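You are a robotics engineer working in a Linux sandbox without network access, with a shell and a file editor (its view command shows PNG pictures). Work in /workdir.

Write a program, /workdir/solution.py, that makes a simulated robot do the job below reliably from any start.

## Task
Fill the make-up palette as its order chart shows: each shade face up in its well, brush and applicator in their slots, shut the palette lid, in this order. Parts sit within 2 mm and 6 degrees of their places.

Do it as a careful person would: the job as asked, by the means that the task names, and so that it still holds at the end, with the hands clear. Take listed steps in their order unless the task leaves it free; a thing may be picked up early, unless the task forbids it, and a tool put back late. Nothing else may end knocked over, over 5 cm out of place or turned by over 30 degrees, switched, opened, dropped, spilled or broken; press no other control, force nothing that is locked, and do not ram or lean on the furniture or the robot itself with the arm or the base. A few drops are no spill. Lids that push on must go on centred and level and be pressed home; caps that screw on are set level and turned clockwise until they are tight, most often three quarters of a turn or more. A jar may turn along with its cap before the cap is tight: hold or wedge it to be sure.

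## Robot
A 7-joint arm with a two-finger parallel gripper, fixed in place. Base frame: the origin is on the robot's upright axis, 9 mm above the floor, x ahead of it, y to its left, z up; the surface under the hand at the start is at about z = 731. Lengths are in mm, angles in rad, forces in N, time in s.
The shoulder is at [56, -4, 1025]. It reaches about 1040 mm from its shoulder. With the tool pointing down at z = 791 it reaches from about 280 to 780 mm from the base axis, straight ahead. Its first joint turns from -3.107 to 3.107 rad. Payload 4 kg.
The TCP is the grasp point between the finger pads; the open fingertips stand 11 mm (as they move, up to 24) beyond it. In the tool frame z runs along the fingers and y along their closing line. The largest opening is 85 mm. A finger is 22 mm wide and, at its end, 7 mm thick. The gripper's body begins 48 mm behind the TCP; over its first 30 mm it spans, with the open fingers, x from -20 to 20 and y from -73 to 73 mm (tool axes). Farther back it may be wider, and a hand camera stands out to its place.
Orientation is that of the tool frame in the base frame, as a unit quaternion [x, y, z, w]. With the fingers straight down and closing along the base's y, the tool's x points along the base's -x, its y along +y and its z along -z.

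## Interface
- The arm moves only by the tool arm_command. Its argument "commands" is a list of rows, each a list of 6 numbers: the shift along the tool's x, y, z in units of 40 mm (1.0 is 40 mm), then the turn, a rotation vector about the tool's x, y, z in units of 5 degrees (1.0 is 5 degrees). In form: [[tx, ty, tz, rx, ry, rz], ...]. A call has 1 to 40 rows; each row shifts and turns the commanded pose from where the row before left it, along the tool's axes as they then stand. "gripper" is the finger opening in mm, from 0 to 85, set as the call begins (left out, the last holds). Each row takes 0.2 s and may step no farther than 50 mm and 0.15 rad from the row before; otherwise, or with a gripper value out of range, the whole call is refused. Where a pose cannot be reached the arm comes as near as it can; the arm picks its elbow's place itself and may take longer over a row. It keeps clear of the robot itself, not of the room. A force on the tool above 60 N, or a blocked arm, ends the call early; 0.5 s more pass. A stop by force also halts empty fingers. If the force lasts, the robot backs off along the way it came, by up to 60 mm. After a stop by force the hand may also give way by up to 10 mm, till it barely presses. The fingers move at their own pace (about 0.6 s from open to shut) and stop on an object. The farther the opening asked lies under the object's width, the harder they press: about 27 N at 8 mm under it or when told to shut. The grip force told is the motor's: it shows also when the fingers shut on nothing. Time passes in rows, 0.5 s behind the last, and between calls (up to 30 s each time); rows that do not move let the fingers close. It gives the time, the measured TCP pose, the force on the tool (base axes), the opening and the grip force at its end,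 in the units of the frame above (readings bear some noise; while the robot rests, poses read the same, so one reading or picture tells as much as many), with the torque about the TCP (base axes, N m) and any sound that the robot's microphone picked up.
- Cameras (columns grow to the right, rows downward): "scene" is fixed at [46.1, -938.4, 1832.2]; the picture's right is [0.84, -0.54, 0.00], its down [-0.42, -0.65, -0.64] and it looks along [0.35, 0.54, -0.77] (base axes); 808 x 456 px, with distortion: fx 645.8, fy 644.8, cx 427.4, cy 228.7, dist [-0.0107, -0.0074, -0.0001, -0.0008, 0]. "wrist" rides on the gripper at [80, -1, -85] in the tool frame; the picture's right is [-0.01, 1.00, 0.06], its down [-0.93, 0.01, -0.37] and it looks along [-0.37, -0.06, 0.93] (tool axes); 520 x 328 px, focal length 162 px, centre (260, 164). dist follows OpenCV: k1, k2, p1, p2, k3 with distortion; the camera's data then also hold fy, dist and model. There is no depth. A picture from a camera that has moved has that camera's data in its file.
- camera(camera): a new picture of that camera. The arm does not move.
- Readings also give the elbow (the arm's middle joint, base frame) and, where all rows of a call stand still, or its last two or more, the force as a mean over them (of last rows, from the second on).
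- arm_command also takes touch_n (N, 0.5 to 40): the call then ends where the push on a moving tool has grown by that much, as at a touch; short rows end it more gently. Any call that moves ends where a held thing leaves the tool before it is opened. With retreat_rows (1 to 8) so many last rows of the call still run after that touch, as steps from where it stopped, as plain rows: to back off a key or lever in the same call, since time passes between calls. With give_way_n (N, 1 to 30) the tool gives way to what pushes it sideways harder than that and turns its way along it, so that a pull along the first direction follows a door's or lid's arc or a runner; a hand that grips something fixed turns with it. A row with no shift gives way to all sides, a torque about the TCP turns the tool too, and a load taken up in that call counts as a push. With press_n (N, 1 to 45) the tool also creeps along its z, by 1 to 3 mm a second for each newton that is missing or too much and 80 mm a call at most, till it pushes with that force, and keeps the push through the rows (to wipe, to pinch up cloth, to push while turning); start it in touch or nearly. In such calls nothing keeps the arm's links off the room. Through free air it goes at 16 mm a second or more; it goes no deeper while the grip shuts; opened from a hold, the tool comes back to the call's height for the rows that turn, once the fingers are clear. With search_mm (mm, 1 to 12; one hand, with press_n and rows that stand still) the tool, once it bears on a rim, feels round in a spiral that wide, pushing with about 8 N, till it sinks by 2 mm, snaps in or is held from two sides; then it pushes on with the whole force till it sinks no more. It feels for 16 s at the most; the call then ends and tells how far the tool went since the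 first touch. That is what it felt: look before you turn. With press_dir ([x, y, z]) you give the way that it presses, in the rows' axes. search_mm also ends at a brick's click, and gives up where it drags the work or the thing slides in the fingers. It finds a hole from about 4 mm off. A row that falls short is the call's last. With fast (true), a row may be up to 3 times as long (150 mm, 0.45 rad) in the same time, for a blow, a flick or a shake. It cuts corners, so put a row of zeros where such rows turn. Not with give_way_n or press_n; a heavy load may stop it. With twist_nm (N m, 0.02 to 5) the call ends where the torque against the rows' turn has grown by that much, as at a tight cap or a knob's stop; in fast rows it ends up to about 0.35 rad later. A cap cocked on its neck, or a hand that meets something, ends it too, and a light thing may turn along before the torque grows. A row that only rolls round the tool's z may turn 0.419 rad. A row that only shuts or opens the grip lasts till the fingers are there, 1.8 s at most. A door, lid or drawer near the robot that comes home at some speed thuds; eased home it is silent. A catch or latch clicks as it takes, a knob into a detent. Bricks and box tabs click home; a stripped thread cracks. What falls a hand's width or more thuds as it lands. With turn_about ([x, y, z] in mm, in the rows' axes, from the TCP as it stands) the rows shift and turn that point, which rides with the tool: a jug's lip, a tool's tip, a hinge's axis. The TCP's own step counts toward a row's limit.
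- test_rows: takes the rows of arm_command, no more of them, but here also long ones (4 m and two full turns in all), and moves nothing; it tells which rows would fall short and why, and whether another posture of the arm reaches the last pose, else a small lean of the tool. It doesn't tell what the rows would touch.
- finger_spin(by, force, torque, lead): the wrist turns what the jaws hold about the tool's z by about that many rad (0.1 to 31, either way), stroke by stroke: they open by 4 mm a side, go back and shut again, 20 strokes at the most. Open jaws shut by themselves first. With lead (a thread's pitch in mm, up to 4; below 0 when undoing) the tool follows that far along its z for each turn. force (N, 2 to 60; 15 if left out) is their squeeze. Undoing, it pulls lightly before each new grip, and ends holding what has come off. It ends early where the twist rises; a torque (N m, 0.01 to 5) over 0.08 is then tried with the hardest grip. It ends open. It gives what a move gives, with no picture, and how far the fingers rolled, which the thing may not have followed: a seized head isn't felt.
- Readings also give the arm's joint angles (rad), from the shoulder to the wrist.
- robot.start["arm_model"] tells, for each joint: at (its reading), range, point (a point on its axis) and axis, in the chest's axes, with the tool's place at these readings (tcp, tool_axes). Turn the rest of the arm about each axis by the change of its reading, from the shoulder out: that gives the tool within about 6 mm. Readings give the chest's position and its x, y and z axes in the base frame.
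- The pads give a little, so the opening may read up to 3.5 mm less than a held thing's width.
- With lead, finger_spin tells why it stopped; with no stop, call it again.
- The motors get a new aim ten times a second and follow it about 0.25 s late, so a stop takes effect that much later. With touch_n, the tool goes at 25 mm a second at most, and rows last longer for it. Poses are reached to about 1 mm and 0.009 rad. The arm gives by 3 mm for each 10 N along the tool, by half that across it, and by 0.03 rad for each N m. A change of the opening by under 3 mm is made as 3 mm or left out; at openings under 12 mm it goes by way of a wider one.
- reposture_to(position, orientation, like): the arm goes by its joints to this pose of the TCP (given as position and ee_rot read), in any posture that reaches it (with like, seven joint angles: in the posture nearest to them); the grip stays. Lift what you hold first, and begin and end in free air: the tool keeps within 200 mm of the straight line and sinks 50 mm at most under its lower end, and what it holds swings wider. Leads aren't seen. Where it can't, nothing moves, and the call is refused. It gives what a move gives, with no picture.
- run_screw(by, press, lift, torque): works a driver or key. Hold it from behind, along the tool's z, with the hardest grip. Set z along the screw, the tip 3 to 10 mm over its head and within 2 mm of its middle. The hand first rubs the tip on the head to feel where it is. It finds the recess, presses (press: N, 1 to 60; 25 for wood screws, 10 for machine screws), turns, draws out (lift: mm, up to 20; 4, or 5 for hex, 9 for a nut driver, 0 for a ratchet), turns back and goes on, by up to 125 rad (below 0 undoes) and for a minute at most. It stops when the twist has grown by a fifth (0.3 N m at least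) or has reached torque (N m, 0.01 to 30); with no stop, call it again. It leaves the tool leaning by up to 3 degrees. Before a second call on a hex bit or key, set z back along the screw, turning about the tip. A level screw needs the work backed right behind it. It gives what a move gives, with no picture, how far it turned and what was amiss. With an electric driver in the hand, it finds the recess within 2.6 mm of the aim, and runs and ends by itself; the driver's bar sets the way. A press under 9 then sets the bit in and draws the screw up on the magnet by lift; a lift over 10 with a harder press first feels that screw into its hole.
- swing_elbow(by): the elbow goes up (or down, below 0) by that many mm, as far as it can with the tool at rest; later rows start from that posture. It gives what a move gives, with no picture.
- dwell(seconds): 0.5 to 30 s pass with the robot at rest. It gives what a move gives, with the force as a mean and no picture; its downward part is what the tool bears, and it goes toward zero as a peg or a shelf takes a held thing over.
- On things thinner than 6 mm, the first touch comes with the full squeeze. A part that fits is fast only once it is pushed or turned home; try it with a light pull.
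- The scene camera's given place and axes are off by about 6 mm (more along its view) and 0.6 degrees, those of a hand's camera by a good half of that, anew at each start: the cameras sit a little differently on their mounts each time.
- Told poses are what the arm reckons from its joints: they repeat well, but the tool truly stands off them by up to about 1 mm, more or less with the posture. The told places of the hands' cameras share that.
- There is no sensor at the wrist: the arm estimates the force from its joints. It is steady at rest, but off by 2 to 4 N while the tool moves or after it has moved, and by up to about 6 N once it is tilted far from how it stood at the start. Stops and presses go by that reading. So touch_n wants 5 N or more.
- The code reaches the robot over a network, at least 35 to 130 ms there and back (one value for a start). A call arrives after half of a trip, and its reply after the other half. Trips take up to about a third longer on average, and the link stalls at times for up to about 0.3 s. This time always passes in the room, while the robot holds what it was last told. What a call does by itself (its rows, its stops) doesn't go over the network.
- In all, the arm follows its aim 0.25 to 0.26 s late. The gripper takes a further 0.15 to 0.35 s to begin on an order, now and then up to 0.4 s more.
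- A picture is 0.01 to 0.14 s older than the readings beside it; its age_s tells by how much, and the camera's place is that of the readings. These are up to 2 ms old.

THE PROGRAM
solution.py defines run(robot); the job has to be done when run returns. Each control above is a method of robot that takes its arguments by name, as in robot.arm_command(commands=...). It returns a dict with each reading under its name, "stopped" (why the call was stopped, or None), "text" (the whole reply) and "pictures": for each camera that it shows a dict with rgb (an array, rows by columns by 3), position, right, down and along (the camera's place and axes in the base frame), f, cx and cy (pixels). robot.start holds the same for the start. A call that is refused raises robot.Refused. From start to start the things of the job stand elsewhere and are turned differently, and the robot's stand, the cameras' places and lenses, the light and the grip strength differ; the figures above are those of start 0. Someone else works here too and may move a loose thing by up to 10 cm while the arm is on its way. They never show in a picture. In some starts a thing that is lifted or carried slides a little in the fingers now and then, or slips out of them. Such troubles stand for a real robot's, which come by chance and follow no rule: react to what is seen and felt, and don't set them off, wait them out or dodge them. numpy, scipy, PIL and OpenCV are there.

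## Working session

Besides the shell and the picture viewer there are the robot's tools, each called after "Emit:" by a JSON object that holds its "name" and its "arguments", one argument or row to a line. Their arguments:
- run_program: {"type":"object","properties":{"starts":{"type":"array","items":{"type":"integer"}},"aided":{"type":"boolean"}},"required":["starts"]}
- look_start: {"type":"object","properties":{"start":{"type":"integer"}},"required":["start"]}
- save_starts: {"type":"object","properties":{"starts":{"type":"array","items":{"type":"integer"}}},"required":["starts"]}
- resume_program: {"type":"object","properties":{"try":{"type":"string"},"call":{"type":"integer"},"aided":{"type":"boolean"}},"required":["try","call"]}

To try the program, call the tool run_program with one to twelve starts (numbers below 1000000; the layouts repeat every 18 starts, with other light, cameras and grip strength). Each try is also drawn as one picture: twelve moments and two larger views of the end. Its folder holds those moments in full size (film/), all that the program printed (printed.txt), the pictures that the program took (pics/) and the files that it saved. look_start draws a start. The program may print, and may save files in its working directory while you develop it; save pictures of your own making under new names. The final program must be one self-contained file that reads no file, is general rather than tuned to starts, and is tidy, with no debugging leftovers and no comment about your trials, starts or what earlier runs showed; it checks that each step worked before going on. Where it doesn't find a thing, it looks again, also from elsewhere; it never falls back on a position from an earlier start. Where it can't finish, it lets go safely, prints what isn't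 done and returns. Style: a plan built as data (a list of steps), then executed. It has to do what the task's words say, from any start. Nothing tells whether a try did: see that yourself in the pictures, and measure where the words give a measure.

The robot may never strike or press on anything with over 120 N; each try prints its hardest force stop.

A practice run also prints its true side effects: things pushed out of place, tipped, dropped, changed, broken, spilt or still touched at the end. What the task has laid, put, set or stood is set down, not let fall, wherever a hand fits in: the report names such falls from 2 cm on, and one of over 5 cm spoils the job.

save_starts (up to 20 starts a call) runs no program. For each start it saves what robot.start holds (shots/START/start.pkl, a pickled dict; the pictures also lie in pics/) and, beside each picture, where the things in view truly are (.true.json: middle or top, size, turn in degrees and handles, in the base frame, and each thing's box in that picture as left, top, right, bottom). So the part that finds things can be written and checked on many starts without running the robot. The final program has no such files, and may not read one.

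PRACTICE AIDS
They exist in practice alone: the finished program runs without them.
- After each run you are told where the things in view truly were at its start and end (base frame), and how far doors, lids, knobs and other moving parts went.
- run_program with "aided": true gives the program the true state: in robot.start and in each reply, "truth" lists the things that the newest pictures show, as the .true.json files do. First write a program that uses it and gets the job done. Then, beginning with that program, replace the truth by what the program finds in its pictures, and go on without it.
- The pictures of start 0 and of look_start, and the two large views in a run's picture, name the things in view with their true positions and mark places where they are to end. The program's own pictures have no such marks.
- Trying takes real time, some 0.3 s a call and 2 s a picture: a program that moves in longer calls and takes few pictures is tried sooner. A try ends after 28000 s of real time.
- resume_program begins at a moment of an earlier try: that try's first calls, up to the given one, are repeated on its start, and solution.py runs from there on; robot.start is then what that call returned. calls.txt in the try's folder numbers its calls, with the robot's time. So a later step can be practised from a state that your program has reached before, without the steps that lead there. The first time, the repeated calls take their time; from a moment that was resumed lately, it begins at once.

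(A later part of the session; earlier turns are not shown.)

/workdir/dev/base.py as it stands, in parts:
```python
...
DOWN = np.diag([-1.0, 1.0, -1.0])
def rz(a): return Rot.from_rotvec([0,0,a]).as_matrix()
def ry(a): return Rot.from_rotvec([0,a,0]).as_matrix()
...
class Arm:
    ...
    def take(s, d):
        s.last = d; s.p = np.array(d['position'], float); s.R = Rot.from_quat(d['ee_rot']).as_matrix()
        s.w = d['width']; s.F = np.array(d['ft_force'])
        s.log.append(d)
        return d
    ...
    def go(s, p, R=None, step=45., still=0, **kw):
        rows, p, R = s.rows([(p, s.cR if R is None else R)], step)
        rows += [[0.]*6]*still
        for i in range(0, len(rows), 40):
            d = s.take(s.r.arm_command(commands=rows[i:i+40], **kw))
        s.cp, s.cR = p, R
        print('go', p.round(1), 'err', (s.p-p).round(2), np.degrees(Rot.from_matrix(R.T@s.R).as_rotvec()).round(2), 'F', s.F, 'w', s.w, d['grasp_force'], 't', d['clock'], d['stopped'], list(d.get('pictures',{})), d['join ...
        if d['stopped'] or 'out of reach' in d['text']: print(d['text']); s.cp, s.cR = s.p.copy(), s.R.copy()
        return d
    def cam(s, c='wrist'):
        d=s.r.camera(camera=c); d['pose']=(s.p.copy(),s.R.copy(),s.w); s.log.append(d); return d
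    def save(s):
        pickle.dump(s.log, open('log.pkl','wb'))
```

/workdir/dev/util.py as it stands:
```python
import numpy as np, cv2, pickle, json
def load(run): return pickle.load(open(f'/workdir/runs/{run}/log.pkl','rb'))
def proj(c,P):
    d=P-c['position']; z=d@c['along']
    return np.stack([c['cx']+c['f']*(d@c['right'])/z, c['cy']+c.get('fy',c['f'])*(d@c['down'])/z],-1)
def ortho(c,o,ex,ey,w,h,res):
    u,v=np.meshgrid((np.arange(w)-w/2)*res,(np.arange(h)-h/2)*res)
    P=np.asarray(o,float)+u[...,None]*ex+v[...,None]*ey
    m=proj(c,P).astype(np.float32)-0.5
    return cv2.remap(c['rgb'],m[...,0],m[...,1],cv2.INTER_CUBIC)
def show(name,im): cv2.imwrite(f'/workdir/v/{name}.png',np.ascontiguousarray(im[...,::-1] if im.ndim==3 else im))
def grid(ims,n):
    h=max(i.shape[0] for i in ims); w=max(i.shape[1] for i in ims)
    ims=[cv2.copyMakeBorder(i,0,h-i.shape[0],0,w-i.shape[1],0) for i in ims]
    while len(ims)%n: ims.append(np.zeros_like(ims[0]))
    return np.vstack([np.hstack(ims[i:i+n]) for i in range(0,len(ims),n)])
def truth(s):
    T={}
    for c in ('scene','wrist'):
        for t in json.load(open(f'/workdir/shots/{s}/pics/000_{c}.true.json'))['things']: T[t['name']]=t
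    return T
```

```bash
cd /workdir; python3 - <<'EOF'
s=open('dev/base.py').read()
s=s.replace("print(d['text']); s.cp","s.cp").replace("d['stopped'], list(d.get('pictures',{})), d['joint angles'])","(d['stopped'] or '')[:30], 'SHORT' if 'out of reach' in d['text'] else '', [l for l in d['text'].split('\\n') if 'sound' in l or 'heard' in l])")
s+='''    def flip(s):
        q=np.array(s.last['joint angles'])
        like=q.copy(); like[4]-=np.pi*np.sign(q[4]); like[5]*=-1; like[6]-=np.pi*np.sign(q[6])
        d=s.take(s.r.reposture_to(position=list(s.p),orientation=[0,1,0,0],like=[float(v) for v in like])); print(q,d['joint angles'],d['clock'])
        s.cp,s.cR=s.p.copy(),s.R.copy()
    def settle(s,p,tol=0.2,n=5):
        p=np.array(p,float)
        for i in range(n):
            e=p-s.p
            print('  settle',e.round(2))
            if np.abs(e).max()<=tol: break
            s.cp=s.p.copy(); s.go(p)
'''
open('dev/base.py','w').write(s)
EOF
cat dev/base.py - > solution.py <<'EOF'

def run(robot):
    a = Arm(robot); a.flip()
    T={t['name']:t for t in robot.start['truth']}
    yaw=np.radians(-93.6); ex=np.array([np.cos(yaw),np.sin(yaw),0]); ey=np.array([-np.sin(yaw),np.cos(yaw),0]); up=np.array([0,0,1.])
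    sc=1.057; c=np.array([541,-163,747.]); R=rz(yaw+np.pi/2)@DOWN; tab=731.4
    W=lambda u,v: c+sc*(u*ex+v*ey)
    a.go(W(63.5,-27)+up*150,R,gripper=0)
    a.go(W(63.5,-27)+up*35,R)
    a.go(W(63.5,-27)+up*10,R,touch_n=6,step=1.5); print('floor',a.p[2]-23.8)
    a.go(W(63.5,-27)+up*35,R); a.go(W(88,-27)+up*35,R)
    a.go(W(88,-27)+up*10,R,touch_n=6,step=1.5); print('top',a.p[2]-23.8)
    a.go(W(88,-27)+up*50,R)
    for name,(u,v),off in (('red eyeshadow',(-12,0),(0,0)),('purple eyeshadow',(23,0),(1.2,0)),('brown eyeshadow',(-12,-35),(0,1.2))):
        p=np.array(T[name]['centre']); p[2]=tab
        a.go(p+up*65,R,gripper=42); a.cam()
        a.go(p+up*(23.2+5),R,step=15); a.settle(p+up*28.2)
        a.go(a.cp,R,gripper=25,still=3); a.cam()
        a.go(p+up*60,R)
        w=W(u,v)+np.array([*off,0])
        a.go(w+up*45,R)
        a.go(w+up*33,R); a.settle(w+up*33); a.cam()
        a.go(w+up*20,R,touch_n=6,step=1); print('tip over rim',a.p[2]-23.2-747); a.cam()
        d=a.go(a.cp,R,gripper=34,still=3); print(d['text'])
        a.go(w+up*60,R); d=a.cam(); print([t for t in d['truth'] if t['name']==name], W(u,v))
    p=np.array(T['sponge applicator']['centre']); p[2]=tab
    a.go([480,-300,820],DOWN,gripper=85)
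    a.go(p+up*60+[60,0,0],DOWN); a.cam()
    a.go(p+up*60+[0,-10,0],rz(-1.5)@DOWN); a.cam()
    p=np.array(T['eye brush']['centre']); p[2]=tab
    a.go(p+up*60+[0,-10,0],rz(-1.3)@DOWN); 
    a.go(p+up*30+[0,-10,0],rz(-1.3)@DOWN); a.cam()
    a.go(p+up*100+[0,-10,0],rz(-1.3)@DOWN); 
    a.go([600,-330,800],rz(1.5)@ry(-0.5)@DOWN); a.cam(); a.cam('scene')
    a.save()
EOF
```

```text
(no output)
```

Emit:
{"name": "run_program", "arguments": {
  "starts": [0],
  "aided": true
}}

```text
start 0: the program ran to its end; ended at 110 s after 91 calls; force stops 0; side effects: none; picture: runs/007_start0/film.png
truly, at the start (base frame, mm): cream eyeshadow middle [379.0, -517.0, 736.0], turned 161.0 degrees; gold eyeshadow middle [348.0, 133.0, 736.0], turned -135.0 degrees; orange eyeshadow middle [582.0, 133.0, 736.0], turned -139.0 degrees; pink eyeshadow middle [730.0, -10.0, 736.0], turned 176.0 degrees; red eyeshadow middle [377.0, -113.0, 736.0], turned 16.0 degrees; purple eyeshadow middle [404.0, -225.0, 736.0], turned -78.0 degrees; teal eyeshadow middle [740.0, -310.0, 736.0], turned -3.0 degrees; brown eyeshadow middle [387.0, -18.0, 736.0], turned 45.0 degrees; black eyeshadow middle [323.0, -249.0, 736.0], turned -61.0 degrees; pink blusher middle [762.0, 161.0, 736.0], turned 119.0 degrees; brown bronzer middle [722.0, 99.0, 736.0], turned 39.0 degrees; eye brush middle [604.0, -434.0, 734.0], turned -75.0 degrees; sponge applicator middle [505.0, -521.0, 734.0], turned 87.0 degrees; palette lid middle [637.0, -169.0, 807.0], turned to 111.2 degrees (shut 0.0, open 125.0); green eyeshadow middle [631.0, 8.0, 736.0], turned -74.0 degrees; palette case middle [541.0, -163.0, 741.0], turned -94.0 degrees
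truly, at the end (base frame, mm): cream eyeshadow middle [379.0, -517.0, 736.0], turned 161.0 degrees; gold eyeshadow middle [348.0, 133.0, 736.0], turned -135.0 degrees; orange eyeshadow middle [582.0, 133.0, 736.0], turned -139.0 degrees; pink eyeshadow middle [730.0, -10.0, 736.0], turned 176.0 degrees; red eyeshadow middle [541.0, -148.0, 747.0], turned 14.0 degrees; purple eyeshadow middle [540.0, -186.0, 747.0], turned -78.0 degrees; teal eyeshadow middle [740.0, -310.0, 736.0], turned -3.0 degrees; brown eyeshadow middle [505.0, -147.0, 747.0], turned 45.0 degrees; black eyeshadow middle [323.0, -249.0, 736.0], turned -61.0 degrees; pink blusher middle [762.0, 161.0, 736.0], turned 119.0 degrees; brown bronzer middle [722.0, 99.0, 736.0], turned 39.0 degrees; eye brush middle [604.0, -434.0, 734.0], turned -75.0 degrees; sponge applicator middle [505.0, -521.0, 734.0], turned 87.0 degrees; palette lid middle [650.0, -169.0, 798.0], turned to 125.0 degrees (shut 0.0, open 125.0); blue eyeshadow middle [453.0, -340.0, 736.0], turned -86.0 degrees; palette case middle [541.0, -162.0, 741.0], turned -94.0 degrees
truly, parts that move: palette lid turns from 0 (shut) to 125 (open) degrees: 111.2 at the start, 111.2 to 125 on the way, 125 at the end
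1.2  1.7  2.1] w 29.7 17.4 t 84.9   []
  settle [ 0.67 -0.02  0.7 ]
go [ 504.9 -146.8  780. ] err [-0.67  0.22 -0.5 ] [ 0.01  0.23 -0.05] F [0.4 1.5 1.5] w 29.7 18.2 t 86.5   []
  settle [ 0.67 -0.22  0.5 ]
go [ 504.9 -146.8  780. ] err [0.33 0.02 0.8 ] [ 0.01  0.23 -0.05] F [-0.1  1.9  0.7] w 29.7 18.3 t 87.2   []
  settle [-0.33 -0.02 -0.8 ]
go [ 504.9 -146.8  780. ] err [-0.97  0.42 -0.2 ] [ 0.01  0.23 -0.05] F [0.8 1.6 1.4] w 29.7 17.7 t 88.0   []
  settle [ 0.97 -0.42  0.2 ]
go [ 504.9 -146.8  780. ] err [ 0.63 -0.48 -0.2 ] [ 0.01  0.23 -0.05] F [0.1 2.1 1. ] w 29.7 17.5 t 88.8   []
  settle [-0.63  0.48  0.2 ]
go [ 504.9 -146.8  780. ] err [-0.07  0.32 -0.3 ] [ 0.    0.11 -0.05] F [1.3 1.8 0.8] w 29.7 18.1 t 89.5   []
go [ 504.9 -146.8  767. ] err [0.23 0.52 3.7 ] [ 0.01  0.23 -0.05] F [1.1 0.6 3.4] w 29.7 17.9 t 92.6 stopped in row 12: the force o  []
tip over rim 0.5
go [ 505.1 -146.3  770.7] err [ 0.  -0.1  0. ] [ 0.01  0.23 -0.05] F [1.1 0.6 3.1] w 34.4 0.0 t 94.1   []
clock: 94.1
position: [505.1, -146.4, 770.7]
ee_rot: [0.031, 1.0, 0.0, -0.002]
ft_force: [1.1, 0.6, 3.1]
mean force: [1.13, 0.57, 3.17]
moment: [-0.19, 0.11, 0.17]
width: 34.4
grasp_force: 0.0
joint angles: [-0.963, 1.168, -1.215, 1.745, -1.939, -1.178, -0.696]
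elbow: [270.9, -321.0, 1194.8]
joints allow a turn about the tool's z of: [3.142, -3.84]
chest position: [-0.0, -0.1, 1024.8]
chest axes: [[1.0, 0.0, 0.0], [0.0, 1.0, 0.0], [0.0, 0.0, 1.0]]
go [ 504.9 -146.8  807. ] err [0.03 0.12 0.4 ] [ 0.    0.   -0.05] F [1.1 1.2 0. ] w 34.4 0.0 t 94.8   []
[{'name': 'brown eyeshadow', 'centre': [505.0, -147.0, 747.0], 'size': [30.0, 30.0, 8.0], 'yaw': 45.0, 'tilt': 0, 'foot_top_z': [742.0, 751.0]}] [ 504.87443613 -148.01809371  747.        ]
go [ 480. -300.  820.] err [-0.8  0.  -0.3] [-0.11 -0.11  0.  ] F [-0.5  1.2  2.7] w 84.8 0.1 t 96.8   []
go [ 565.  -521.   791.4] err [-0.9  0.1 -0.3] [-0.11 -0.11  0.  ] F [-0.2  1.4  0.4] w 84.8 0.0 t 99.1   []
go [ 505.  -531.   791.4] err [-0.6 -0.1 -0.2] [ 0.01 -0.16  0.08] F [ 0.5 -0.5  0.5] w 84.8 0.1 t 101.9   []
go [ 604.  -444.   791.4] err [-1.  -0.1 -0.3] [ 0.16  0.02 -0.01] F [1.1 1.2 0.5] w 84.8 0.0 t 103.1   []
go [ 604.  -444.   761.4] err [-0.8  0.3 -0.7] [-0.09  0.07  0.15] F [ 1.7 -0.1  1.2] w 84.8 0.1 t 104.0   []
go [ 604.  -444.   831.4] err [-0.2  0.3 -0.4] [-0.18  0.14 -0.01] F [-0.5  0.  -0.2] w 84.8 0.0 t 105.0   []
go [ 600. -330.  800.] err [-0.3 -0.2 -0.3] [ 0.44 -0.21 -0.07] F [ 1.3 -0.3  1.7] w 84.8 0.1 t 109.8   []
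```

```bash
cd /workdir/runs/; cd $(ls | tail -1); pwd; grep -v -e '^chest' -e '^ee_rot' -e '^moment' -e '^width' -e ^grasp -e ^clock -e ^joint -e ^elbow -e ^ft_ -e ^posi printed.txt | cut -c1-200;  python3 -c "
import cv2,glob,numpy as np
fs=sorted(glob.glob('pics/*wrist.png'))[1:]
ims=[cv2.resize(cv2.imread(f)[110:260,190:350],None,fx=2.2,fy=2.2,interpolation=cv2.INTER_CUBIC) for f in fs[:15]]
cv2.imwrite('/workdir/v/a.png',np.vstack([np.hstack(ims[i:i+5]) for i in (0,5,10)]))
ims=[cv2.resize(cv2.imread(f),None,fx=1.7,fy=1.7,interpolation=cv2.INTER_CUBIC) for f in fs[15:]]
cv2.imwrite('/workdir/v/b.png',np.vstack([np.hstack(ims[i:i+2]) for i in (0,2)]))
"
```

```text
/workdir/runs/007_start0
[-0.77   0.724 -1.642  1.513  0.724  1.662  2.327] [-0.775, 0.691, -1.602, 1.515, -2.449, -1.632, -0.78] 15.1
go [ 508.3 -228.2  897. ] err [-1.5  0.1  0.9] [0.12 0.23 0.41] F [-1.8  0.2  0.6] w 0.0 21.7 t 18.0   []
go [ 508.3 -228.2  782. ] err [-2.7 -0.7  0.3] [0.01 0.23 0.41] F [ 0.6 -0.2  0.7] w 0.0 21.2 t 19.9   []
go [ 508.3 -228.2  757. ] err [-2.2 -1.1  9. ] [0.12 0.23 0.41] F [0.5 0.9 3.3] w 0.0 20.7 t 23.2 stopped in row 14: the force o  []
floor 742.2
go [ 508.3 -228.2  782. ] err [-0.6  0.7 -0.8] [ 0.01  0.23 -0.05] F [ 0.6 -0.6  1.9] w 0.0 21.8 t 24.7   []
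go [ 506.7 -254.   782. ] err [-0.18  0.24 -0.8 ] [-0.11  0.23 -0.05] F [-0.8  0.7  0. ] w 0.0 21.9 t 25.5   []
go [ 506.7 -254.   757. ] err [ 0.22  0.54 13.9 ] [ 0.01  0.34 -0.05] F [1.  0.1 2.1] w 0.0 18.9 t 27.9 stopped in row 9: the force on  []
top 747.1
go [ 506.7 -254.   797. ] err [-0.58  0.24 -0.3 ] [-0.25 -0.57 -0.05] F [0.  0.5 0.6] w 0.0 21.6 t 28.7   []
go [ 377.  -113.   796.4] err [-1.7 -0.4 -0.5] [-0.02 -0.57 -0.16] F [0.2 1.  1.4] w 41.7 0.0 t 30.4   []
go [ 377.  -113.   759.6] err [-0.5  0.6 -0.8] [-0.13 -0.45 -0.16] F [ 0.7 -0.4  2.5] w 41.7 0.1 t 31.8   []
  settle [ 0.5 -0.6  0.8]
go [ 377.  -113.   759.6] err [-0.3 -1.1 -0.5] [-0.13 -0.45 -0.05] F [0.6 1.  0.9] w 41.7 0.0 t 32.5   []
  settle [0.3 1.1 0.5]
go [ 377.  -113.   759.6] err [ 0.2 -0.4  0.6] [-0.13 -0.45 -0.05] F [0.1 0.2 0.3] w 41.7 0.2 t 33.3   []
  settle [-0.2  0.4 -0.6]
go [ 377.  -113.   759.6] err [ 0.   1.1 -0.8] [-0.13 -0.45 -0.05] F [-0.2 -0.2  0.8] w 41.7 0.1 t 34.0   []
  settle [ 0.  -1.1  0.8]
go [ 377.  -113.   759.6] err [ 0.2 -0.2  0.4] [-0.13 -0.45 -0.05] F [-0.4  0.7  1. ] w 41.7 0.1 t 34.8   []
  settle [-0.2  0.2 -0.4]
go [ 377.  -113.   759.6] err [ 0.2 -0.1  0.3] [-0.13 -0.45 -0.05] F [-0.5  0.7  1. ] w 41.7 0.1 t 35.6   []
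go [ 377.  -113.   759.6] err [-0.3  0.1  0.3] [-0.13 -0.45 -0.05] F [-1.3  0.4  1.6] w 29.7 15.8 t 37.4   []
go [ 377.  -113.   791.4] err [-0.8 -0.2  0.8] [-0.13 -0.45 -0.05] F [ 0.1 -0.4 -0.5] w 29.7 16.1 t 38.2   []
go [ 541.8 -150.3  792. ] err [-0.6   0.04  0.9 ] [-0.13 -0.45 -0.05] F [-0.8 -0.2  0.3] w 29.7 15.9 t 39.7   []
go [ 541.8 -150.3  780. ] err [-0.1   0.14  1.4 ] [-0.13 -0.45 -0.05] F [-0.6  1.   3. ] w 29.7 16.1 t 40.5   []
  settle [ 0.1  -0.14 -1.4 ]
go [ 541.8 -150.3  780. ] err [0.   0.24 0.  ] [-0.13 -0.45 -0.05] F [0.3 1.1 3.5] w 29.7 16.0 t 41.2   []
  settle [-0.   -0.24  0.  ]
go [ 541.8 -150.3  780. ] err [-0.1   0.24  0.1 ] [-0.13 -0.45 -0.05] F [0.3 1.1 3.5] w 29.7 15.9 t 42.0   []
  settle [ 0.1  -0.24 -0.1 ]
go [ 541.8 -150.3  780. ] err [0.   0.24 0.1 ] [-0.13 -0.45 -0.05] F [0.3 1.  3.5] w 29.7 16.7 t 42.8   []
  settle [-0.   -0.24 -0.1 ]
go [ 541.8 -150.3  780. ] err [-0.8  -0.66  0.4 ] [-0.13 -0.45 -0.05] F [0.8 0.9 3.9] w 29.7 15.7 t 43.5   []
  settle [ 0.8   0.66 -0.4 ]
go [ 541.8 -150.3  780. ] err [ 0.4  -0.16 -0.9 ] [-0.13 -0.45 -0.05] F [-0.7  0.5  3.5] w 29.7 16.0 t 44.3   []
go [ 541.8 -150.3  767. ] err [0.   0.04 3.9 ] [-0.13 -0.45 -0.05] F [0.7 0.5 2.3] w 29.7 15.7 t 47.5 stopped in row 13: the force o  []
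tip over rim 0.6999999999999318
go [ 541.8 -150.3  770.9] err [ 0.4 -0.4 -0.1] [-0.   -0.11 -0.05] F [-0.4  0.2  2. ] w 34.4 0.1 t 48.9   []
mean force: [-0.36, 0.22, 1.73]
go [ 541.8 -150.3  807. ] err [1.   0.24 0.4 ] [-0.   -0.11 -0.05] F [ 0.2 -1.   0.9] w 34.4 0.1 t 49.7   []
[{'name': 'red eyeshadow', 'centre': [542.0, -151.0, 747.0], 'size': [30.0, 30.0, 8.0], 'yaw': 15.0, 'tilt': 0, 'foot_top_z': [742.0, 751.0]}] [ 541.79643495 -150.34102898  747.        ]
go [ 404.  -225.   796.4] err [ 0.6 -0.6  0.4] [-0.01 -0.34 -0.05] F [1.  1.1 3.2] w 42.3 0.1 t 51.1   []
go [ 404.  -225.   759.6] err [ 0.4  0.7 -0.5] [-0.   -0.11 -0.05] F [ 0.4 -0.3  2.9] w 42.3 0.1 t 52.3   []
  settle [-0.4 -0.7  0.5]
go [ 404.  -225.   759.6] err [ 0.5 -1.1 -0.3] [-0.   -0.11 -0.05] F [-0.1  0.4  1.8] w 42.3 0.0 t 53.1   []
  settle [-0.5  1.1  0.3]
go [ 404.  -225.   759.6] err [0.2 0.7 0.6] [-0.   -0.11 -0.05] F [-0.1  0.6  1.8] w 42.3 0.1 t 53.9   []
  settle [-0.2 -0.7 -0.6]
go [ 404.  -225.   759.6] err [-0.4 -0.3 -0.5] [-0.   -0.11 -0.05] F [-0.6  0.4  1.8] w 42.3 0.0 t 54.6   []
  settle [0.4 0.3 0.5]
go [ 404.  -225.   759.6] err [-0.7 -0.3  0.7] [-0.   -0.11 -0.05] F [-0.2  0.8  1.5] w 42.3 0.1 t 55.5   []
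  settle [ 0.7  0.3 -0.7]
go [ 404.  -225.   759.6] err [ 0.3  0.6 -0.2] [-0.   -0.11 -0.16] F [0.  0.7 1.8] w 42.3 0.0 t 56.3   []
go [ 404.  -225.   759.6] err [ 0.8  0.4 -0.1] [-0.   -0.11 -0.05] F [-0.8  0.3  1.1] w 29.7 16.0 t 58.2   []
go [ 404.  -225.   791.4] err [0.3 0.5 0. ] [-0.   -0.11 -0.16] F [ 0.9 -0.1 -0.3] w 29.7 16.3 t 59.1   []
go [ 540.7 -187.3  792. ] err [ 0.53  0.46 -0.6 ] [-0.   -0.11 -0.16] F [-0.5  1.  -0.3] w 29.7 16.0 t 60.6   []
go [ 540.7 -187.3  780. ] err [ 0.53  0.36 -0.5 ] [-0.   -0.11  0.07] F [0.2 1.2 1.4] w 29.7 16.0 t 61.3   []
  settle [-0.53 -0.36  0.5 ]
go [ 540.7 -187.3  780. ] err [0.43 0.46 0.6 ] [-0.   -0.11 -0.05] F [-0.6  0.6  1.1] w 29.7 15.8 t 62.1   []
  settle [-0.43 -0.46 -0.6 ]
go [ 540.7 -187.3  780. ] err [ 0.03 -0.54 -0.4 ] [-0.   -0.11 -0.05] F [-0.9  1.3  1.7] w 29.7 16.7 t 62.9   []
  settle [-0.03  0.54  0.4 ]
go [ 540.7 -187.3  780. ] err [-0.67  0.36  0.7 ] [-0.   -0.11 -0.05] F [-0.4  1.1  1.2] w 29.7 15.8 t 63.6   []
  settle [ 0.67 -0.36 -0.7 ]
go [ 540.7 -187.3  780. ] err [ 0.33 -0.54 -0.1 ] [-0.   -0.11 -0.05] F [-0.5  1.3  2.3] w 29.7 16.4 t 64.4   []
  settle [-0.33  0.54  0.1 ]
go [ 540.7 -187.3  780. ] err [-0.67  0.16 -0.2 ] [-0.   -0.11 -0.05] F [0.2 1.  2.2] w 29.7 16.1 t 65.1   []
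go [ 540.7 -187.3  767. ] err [0.13 0.46 3.5 ] [-0.   -0.11 -0.05] F [-0.2  1.4  0.2] w 29.7 16.2 t 68.7 stopped in row 13: the force o  []
tip over rim 0.2999999999999545
go [ 540.8 -186.8  770.5] err [-0.1 -0.2 -0.1] [-0.   -0.11 -0.05] F [ 0.2  0.5 -0.3] w 33.9 0.1 t 70.1   []
mean force: [0.2, 0.66, -0.27]
go [ 540.7 -187.3  807. ] err [-0.47 -0.14  0.1 ] [-0.   -0.11 -0.05] F [1.2 0.3 0. ] w 34.4 0.1 t 70.9   []
[{'name': 'purple eyeshadow', 'centre': [540.0, -186.0, 747.0], 'size': [30.0, 30.0, 8.0], 'yaw': -78.0, 'tilt': 0, 'foot_top_z': [742.0, 751.0]}] [ 539.47349968 -187.26302779  747.        ]
go [387.  -18.  796.4] err [-0.1 -0.8  0.3] [ 0.23 -0.01  0.07] F [-0.1  0.5  1.5] w 42.3 0.1 t 72.7   []
go [387.  -18.  759.6] err [ 0.4 -0.4  0. ] [ 0.01  0.23 -0.05] F [-0.3  1.5  1. ] w 42.3 0.1 t 74.7   []
  settle [-0.4  0.4  0. ]
go [387.  -18.  759.6] err [ 0.4 -0.3 -0.1] [ 0.01  0.23 -0.05] F [-0.3  1.5  1. ] w 42.3 0.0 t 75.4   []
  settle [-0.4  0.3  0.1]
go [387.  -18.  759.6] err [-0.4  0.3 -0.3] [ 0.01  0.23 -0.05] F [0.2 0.6 0.9] w 42.3 0.0 t 76.2   []
  settle [ 0.4 -0.3  0.3]
go [387.  -18.  759.6] err [ 0.7 -0.6  0.9] [0.01 0.23 0.07] F [0.  0.1 0.5] w 42.3 0.1 t 77.0   []
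  settle [-0.7  0.6 -0.9]
go [387.  -18.  759.6] err [-0.2  0.1  0. ] [ 0.01  0.23 -0.05] F [0.4 0.5 1.3] w 42.3 0.0 t 77.7   []
  settle [ 0.2 -0.1  0. ]
go [387.  -18.  759.6] err [-0.2  0.1  0. ] [ 0.01  0.23 -0.05] F [0.4 0.5 1.4] w 29.7 18.2 t 79.7   []
go [387.  -18.  791.4] err [-0.5  0.6 -0.7] [-0.11  0.23 -0.05] F [0.9 0.2 2.8] w 29.7 18.0 t 81.3   []
go [ 504.9 -146.8  792. ] err [-1.07  0.52 -0.8 ] [ 0.    0.11 -0.05] F [0.  1.5 1.5] w 29.7 17.9 t 83.4   []
go [ 504.9 -146.8  780. ] err [-0.67  0.02 -0.7 ] [-0.11  0.23 -0.05] F [-1.2  1.7  2.1] w 29.7 17.4 t 84.9   []
  settle [ 0.67 -0.02  0.7 ]
go [ 504.9 -146.8  780. ] err [-0.67  0.22 -0.5 ] [ 0.01  0.23 -0.05] F [0.4 1.5 1.5] w 29.7 18.2 t 86.5   []
  settle [ 0.67 -0.22  0.5 ]
go [ 504.9 -146.8  780. ] err [0.33 0.02 0.8 ] [ 0.01  0.23 -0.05] F [-0.1  1.9  0.7] w 29.7 18.3 t 87.2   []
  settle [-0.33 -0.02 -0.8 ]
go [ 504.9 -146.8  780. ] err [-0.97  0.42 -0.2 ] [ 0.01  0.23 -0.05] F [0.8 1.6 1.4] w 29.7 17.7 t 88.0   []
  settle [ 0.97 -0.42  0.2 ]
go [ 504.9 -146.8  780. ] err [ 0.63 -0.48 -0.2 ] [ 0.01  0.23 -0.05] F [0.1 2.1 1. ] w 29.7 17.5 t 88.8   []
  settle [-0.63  0.48  0.2 ]
go [ 504.9 -146.8  780. ] err [-0.07  0.32 -0.3 ] [ 0.    0.11 -0.05] F [1.3 1.8 0.8] w 29.7 18.1 t 89.5   []
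go [ 504.9 -146.8  767. ] err [0.23 0.52 3.7 ] [ 0.01  0.23 -0.05] F [1.1 0.6 3.4] w 29.7 17.9 t 92.6 stopped in row 12: the force o  []
tip over rim 0.5
go [ 505.1 -146.3  770.7] err [ 0.  -0.1  0. ] [ 0.01  0.23 -0.05] F [1.1 0.6 3.1] w 34.4 0.0 t 94.1   []
mean force: [1.13, 0.57, 3.17]
go [ 504.9 -146.8  807. ] err [0.03 0.12 0.4 ] [ 0.    0.   -0.05] F [1.1 1.2 0. ] w 34.4 0.0 t 94.8   []
[{'name': 'brown eyeshadow', 'centre': [505.0, -147.0, 747.0], 'size': [30.0, 30.0, 8.0], 'yaw': 45.0, 'tilt': 0, 'foot_top_z': [742.0, 751.0]}] [ 504.87443613 -148.01809371  747.        ]
go [ 480. -300.  820.] err [-0.8  0.  -0.3] [-0.11 -0.11  0.  ] F [-0.5  1.2  2.7] w 84.8 0.1 t 96.8   []
go [ 565.  -521.   791.4] err [-0.9  0.1 -0.3] [-0.11 -0.11  0.  ] F [-0.2  1.4  0.4] w 84.8 0.0 t 99.1   []
go [ 505.  -531.   791.4] err [-0.6 -0.1 -0.2] [ 0.01 -0.16  0.08] F [ 0.5 -0.5  0.5] w 84.8 0.1 t 101.9   []
go [ 604.  -444.   791.4] err [-1.  -0.1 -0.3] [ 0.16  0.02 -0.01] F [1.1 1.2 0.5] w 84.8 0.0 t 103.1   []
go [ 604.  -444.   761.4] err [-0.8  0.3 -0.7] [-0.09  0.07  0.15] F [ 1.7 -0.1  1.2] w 84.8 0.1 t 104.0   []
go [ 604.  -444.   831.4] err [-0.2  0.3 -0.4] [-0.18  0.14 -0.01] F [-0.5  0.  -0.2] w 84.8 0.0 t 105.0   []
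go [ 600. -330.  800.] err [-0.3 -0.2 -0.3] [ 0.44 -0.21 -0.07] F [ 1.3 -0.3  1.7] w 84.8 0.1 t 109.8   []
```

View /workdir/v/a.png

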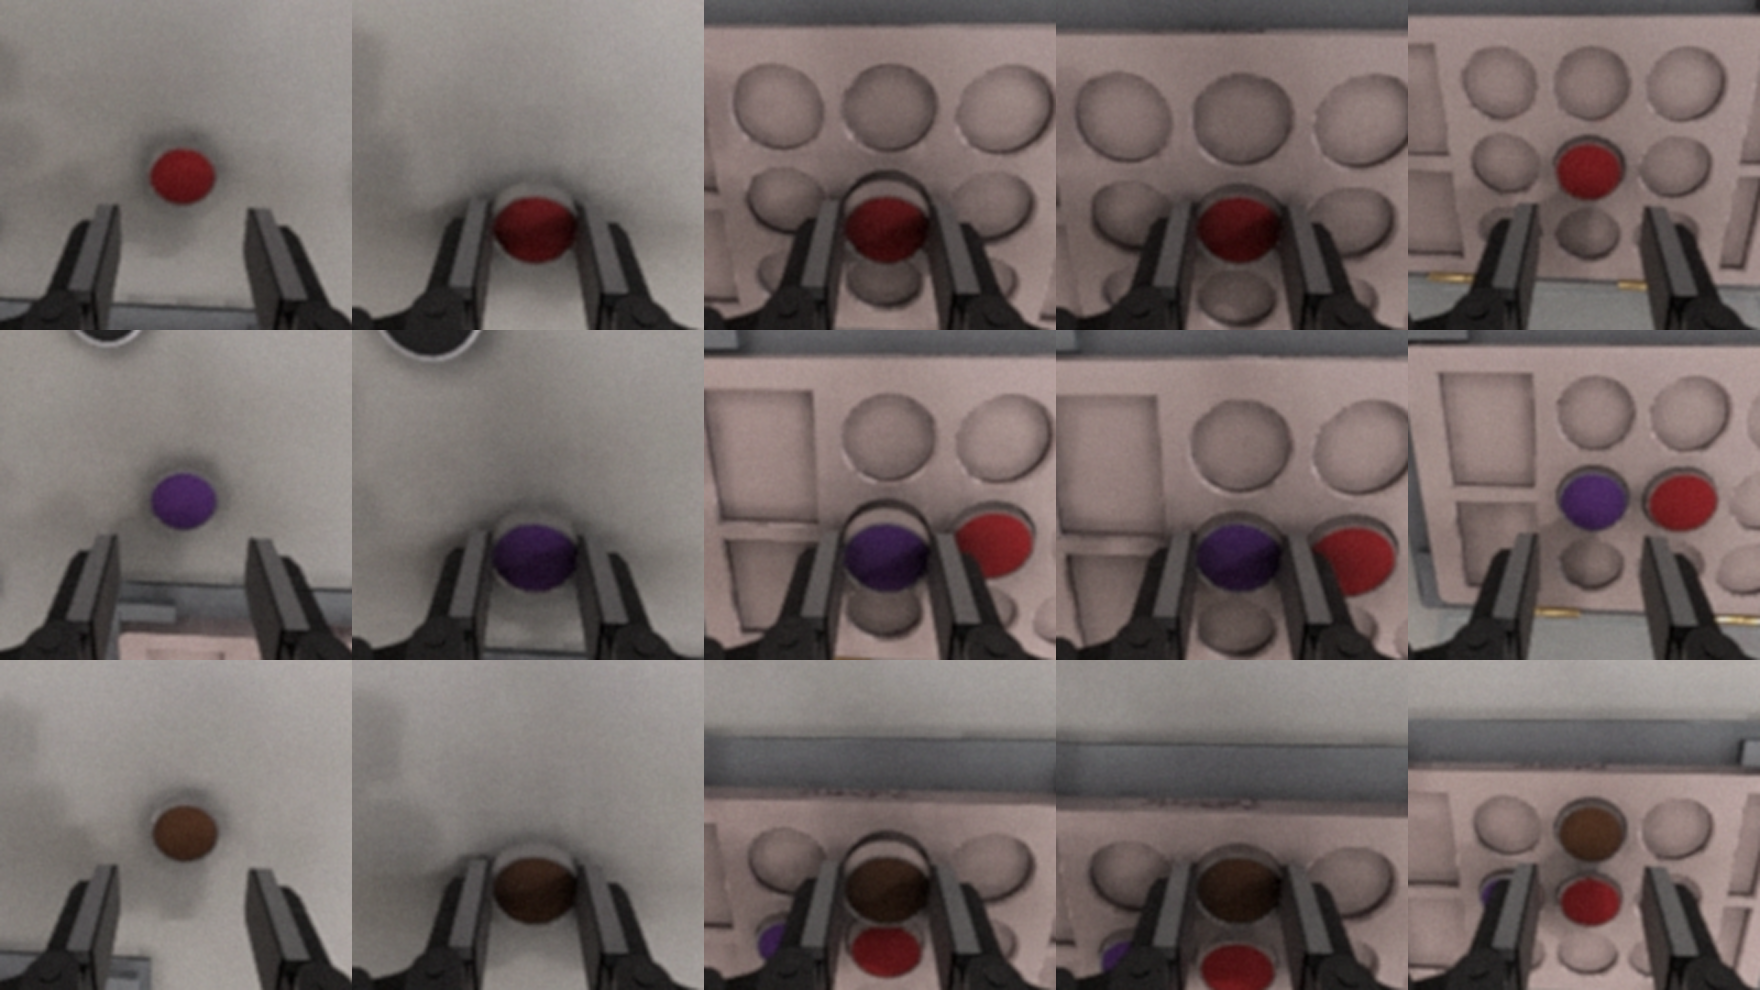

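View /workdir/v/b.png

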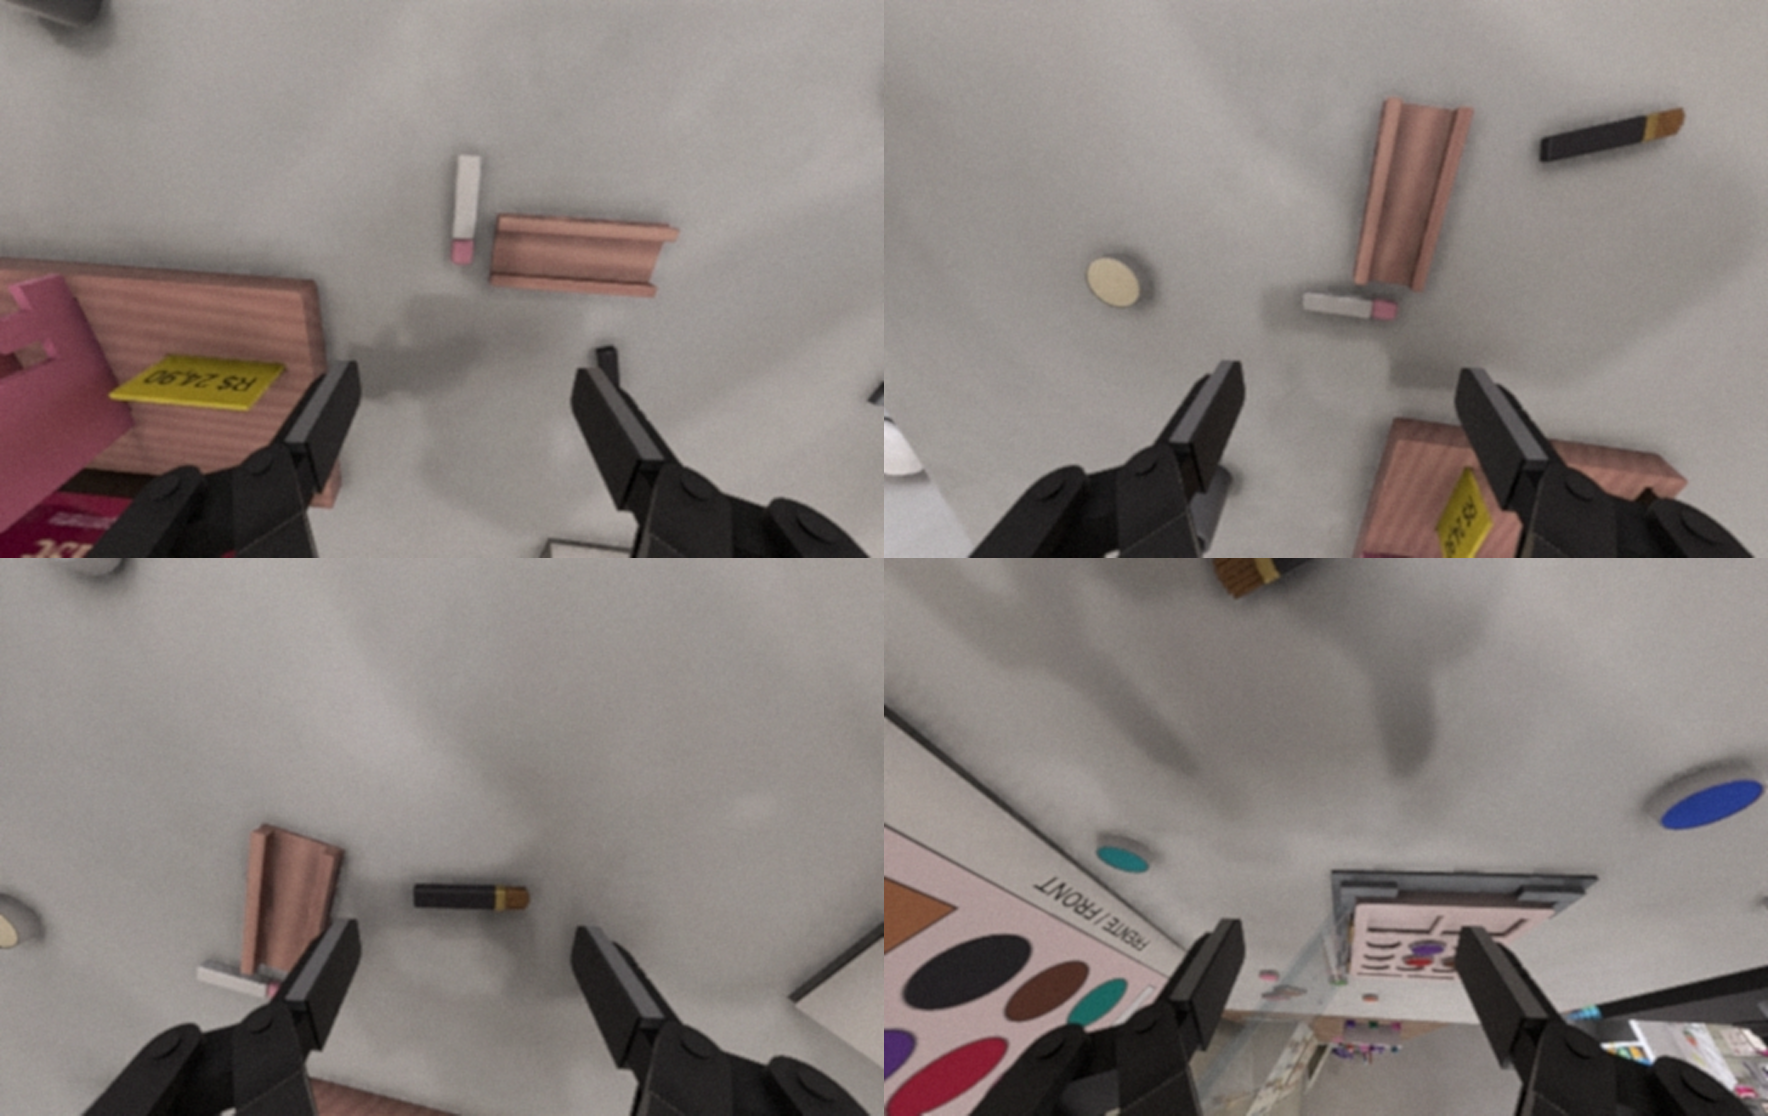

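```bash
cd /workdir; ls . runs dev; cat dev/base.py | tail -25; cd dev; python3 -c "
from util import *
L=load('006_start0')
ims=[]
for d in L[1:]:
    if 'scene' in d['pictures']:
        c=d['pictures']['scene']; p,R,w=d['pose']
        ims.append(np.clip(ortho(c,p-R[:,2]*80,R[:,1],R[:,2],700,700,0.4)*1.6,0,255).astype(np.uint8))
        ims.append(np.clip(ortho(c,p-R[:,2]*80,R[:,0],R[:,2],700,700,0.4)*1.6,0,255).astype(np.uint8))
for im in ims:
    for k in range(0,700,50):
        im[k,::4]=(255,255,0); im[::4,k]=(255,255,0)
show('a',grid([ims[2],ims[5]],2))
"
```

```text
.:
dev
pics
runs
shots
solution.py
start0
v

dev:
base.py
util.py

runs:
002_start1
004_start0
005_start0
006_start0
007_start0
    def go(s, p, R=None, step=45., still=0, **kw):
        rows, p, R = s.rows([(p, s.cR if R is None else R)], step)
        rows += [[0.]*6]*still
        for i in range(0, len(rows), 40):
            d = s.take(s.r.arm_command(commands=rows[i:i+40], **kw))
        s.cp, s.cR = p, R
        print('go', p.round(1), 'err', (s.p-p).round(2), np.degrees(Rot.from_matrix(R.T@s.R).as_rotvec()).round(2), 'F', s.F, 'w', s.w, d['grasp_force'], 't', d['clock'], (d['stopped'] or '')[:30], 'SHORT' if 'out of reach' in d['text'] else '', [l for l in d['text'].split('\n') if 'sound' in l or 'heard' in l])
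        if d['stopped'] or 'out of reach' in d['text']: s.cp, s.cR = s.p.copy(), s.R.copy()
        return d
    def cam(s, c='wrist'):
        d=s.r.camera(camera=c); d['pose']=(s.p.copy(),s.R.copy(),s.w); s.log.append(d); return d
    def save(s):
        pickle.dump(s.log, open('log.pkl','wb'))
    def flip(s):
        q=np.array(s.last['joint angles'])
        like=q.copy(); like[4]-=np.pi*np.sign(q[4]); like[5]*=-1; like[6]-=np.pi*np.sign(q[6])
        d=s.take(s.r.reposture_to(position=list(s.p),orientation=[0,1,0,0],like=[float(v) for v in like])); print(q,d['joint angles'],d['clock'])
        s.cp,s.cR=s.p.copy(),s.R.copy()
    def settle(s,p,tol=0.2,n=5):
        p=np.array(p,float)
        for i in range(n):
            e=p-s.p
            print('  settle',e.round(2))
            if np.abs(e).max()<=tol: break
            s.cp=s.p.copy(); s.go(p)
```

View /workdir/v/a.png

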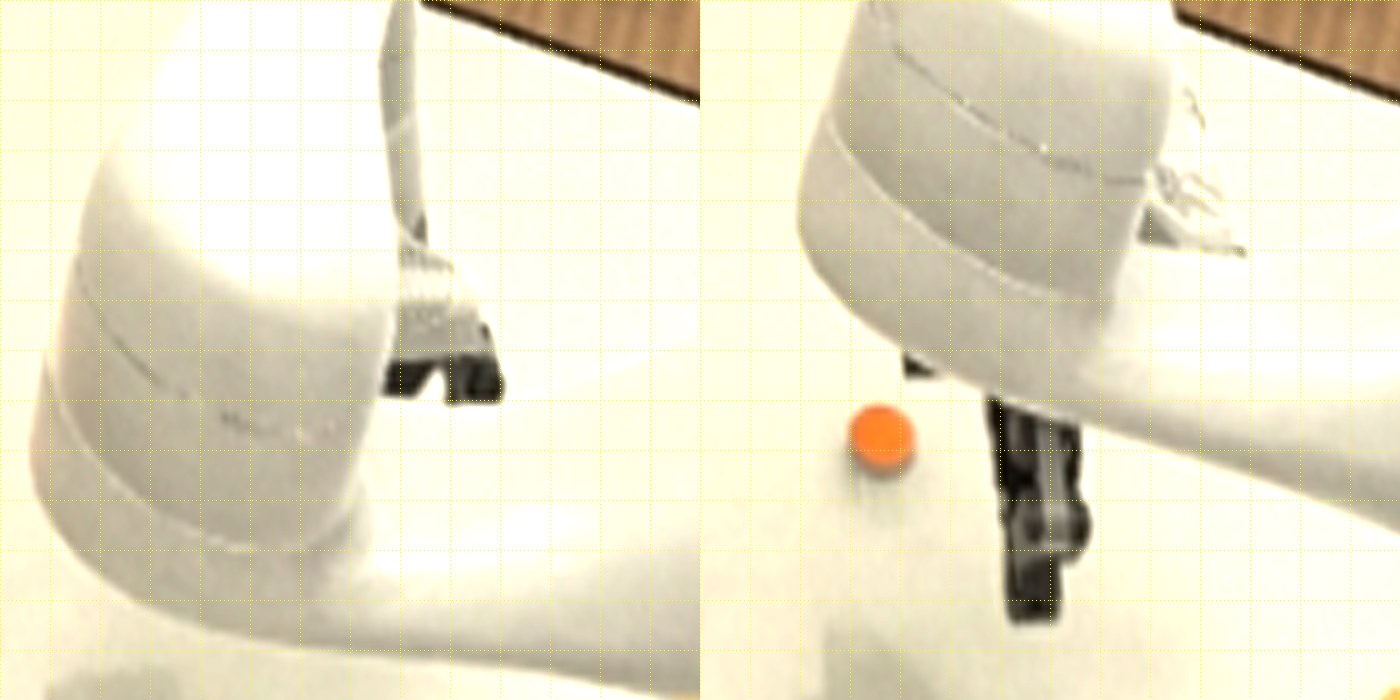

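```bash
cd /workdir/dev; python3 -c "
from util import *
import os
ims=[]
R=np.diag([-1.,1,-1])
for s in sorted(map(int,os.listdir('../shots'))):
    d=pickle.load(open(f'../shots/{s}/start.pkl','rb')); c=d['pictures']['scene']; p=np.array(d['position'])
    v=p-c['position']; v/=np.linalg.norm(v)
    top=proj(c,p+[0,0,170])
    if top[1]>0:
        print(s,v.round(2),top.round())
        ax=R[:,0] if abs(v[1])>abs(v[0]) else R[:,1]
        im=np.clip(ortho(c,p-R[:,2]*100,ax,R[:,2],560,560,0.5)*1.5,0,255).astype(np.uint8)
        for k in range(0,560,40): im[k,::4]=(255,0,0); im[::4,k]=(255,0,0)
        cv2.circle(im,(280,480),4,(0,255,0),-1); cv2.putText(im,str(s),(10,30),0,1,(0,0,255),2)
        ims.append(im)
show('a',grid(ims[:6],3))
"
```

```text
2 [ 0.14  0.85 -0.5 ] [245.  52.]
4 [ 0.48 -0.65 -0.59] [526.  25.]
10 [ 0.44 -0.72 -0.54] [627.  61.]
15 [ 0.2  -0.87 -0.45] [516.  13.]
18 [ 0.01 -0.81 -0.58] [451.  24.]
19 [ 0.28 -0.88 -0.39] [479.  47.]
30 [ 0.41 -0.67 -0.62] [392.  91.]
31 [ 0.17  0.78 -0.6 ] [268.  27.]
1000 [ 0.29 -0.86 -0.42] [734.  27.]
1001 [ 0.26  0.69 -0.68] [212.  53.]
```

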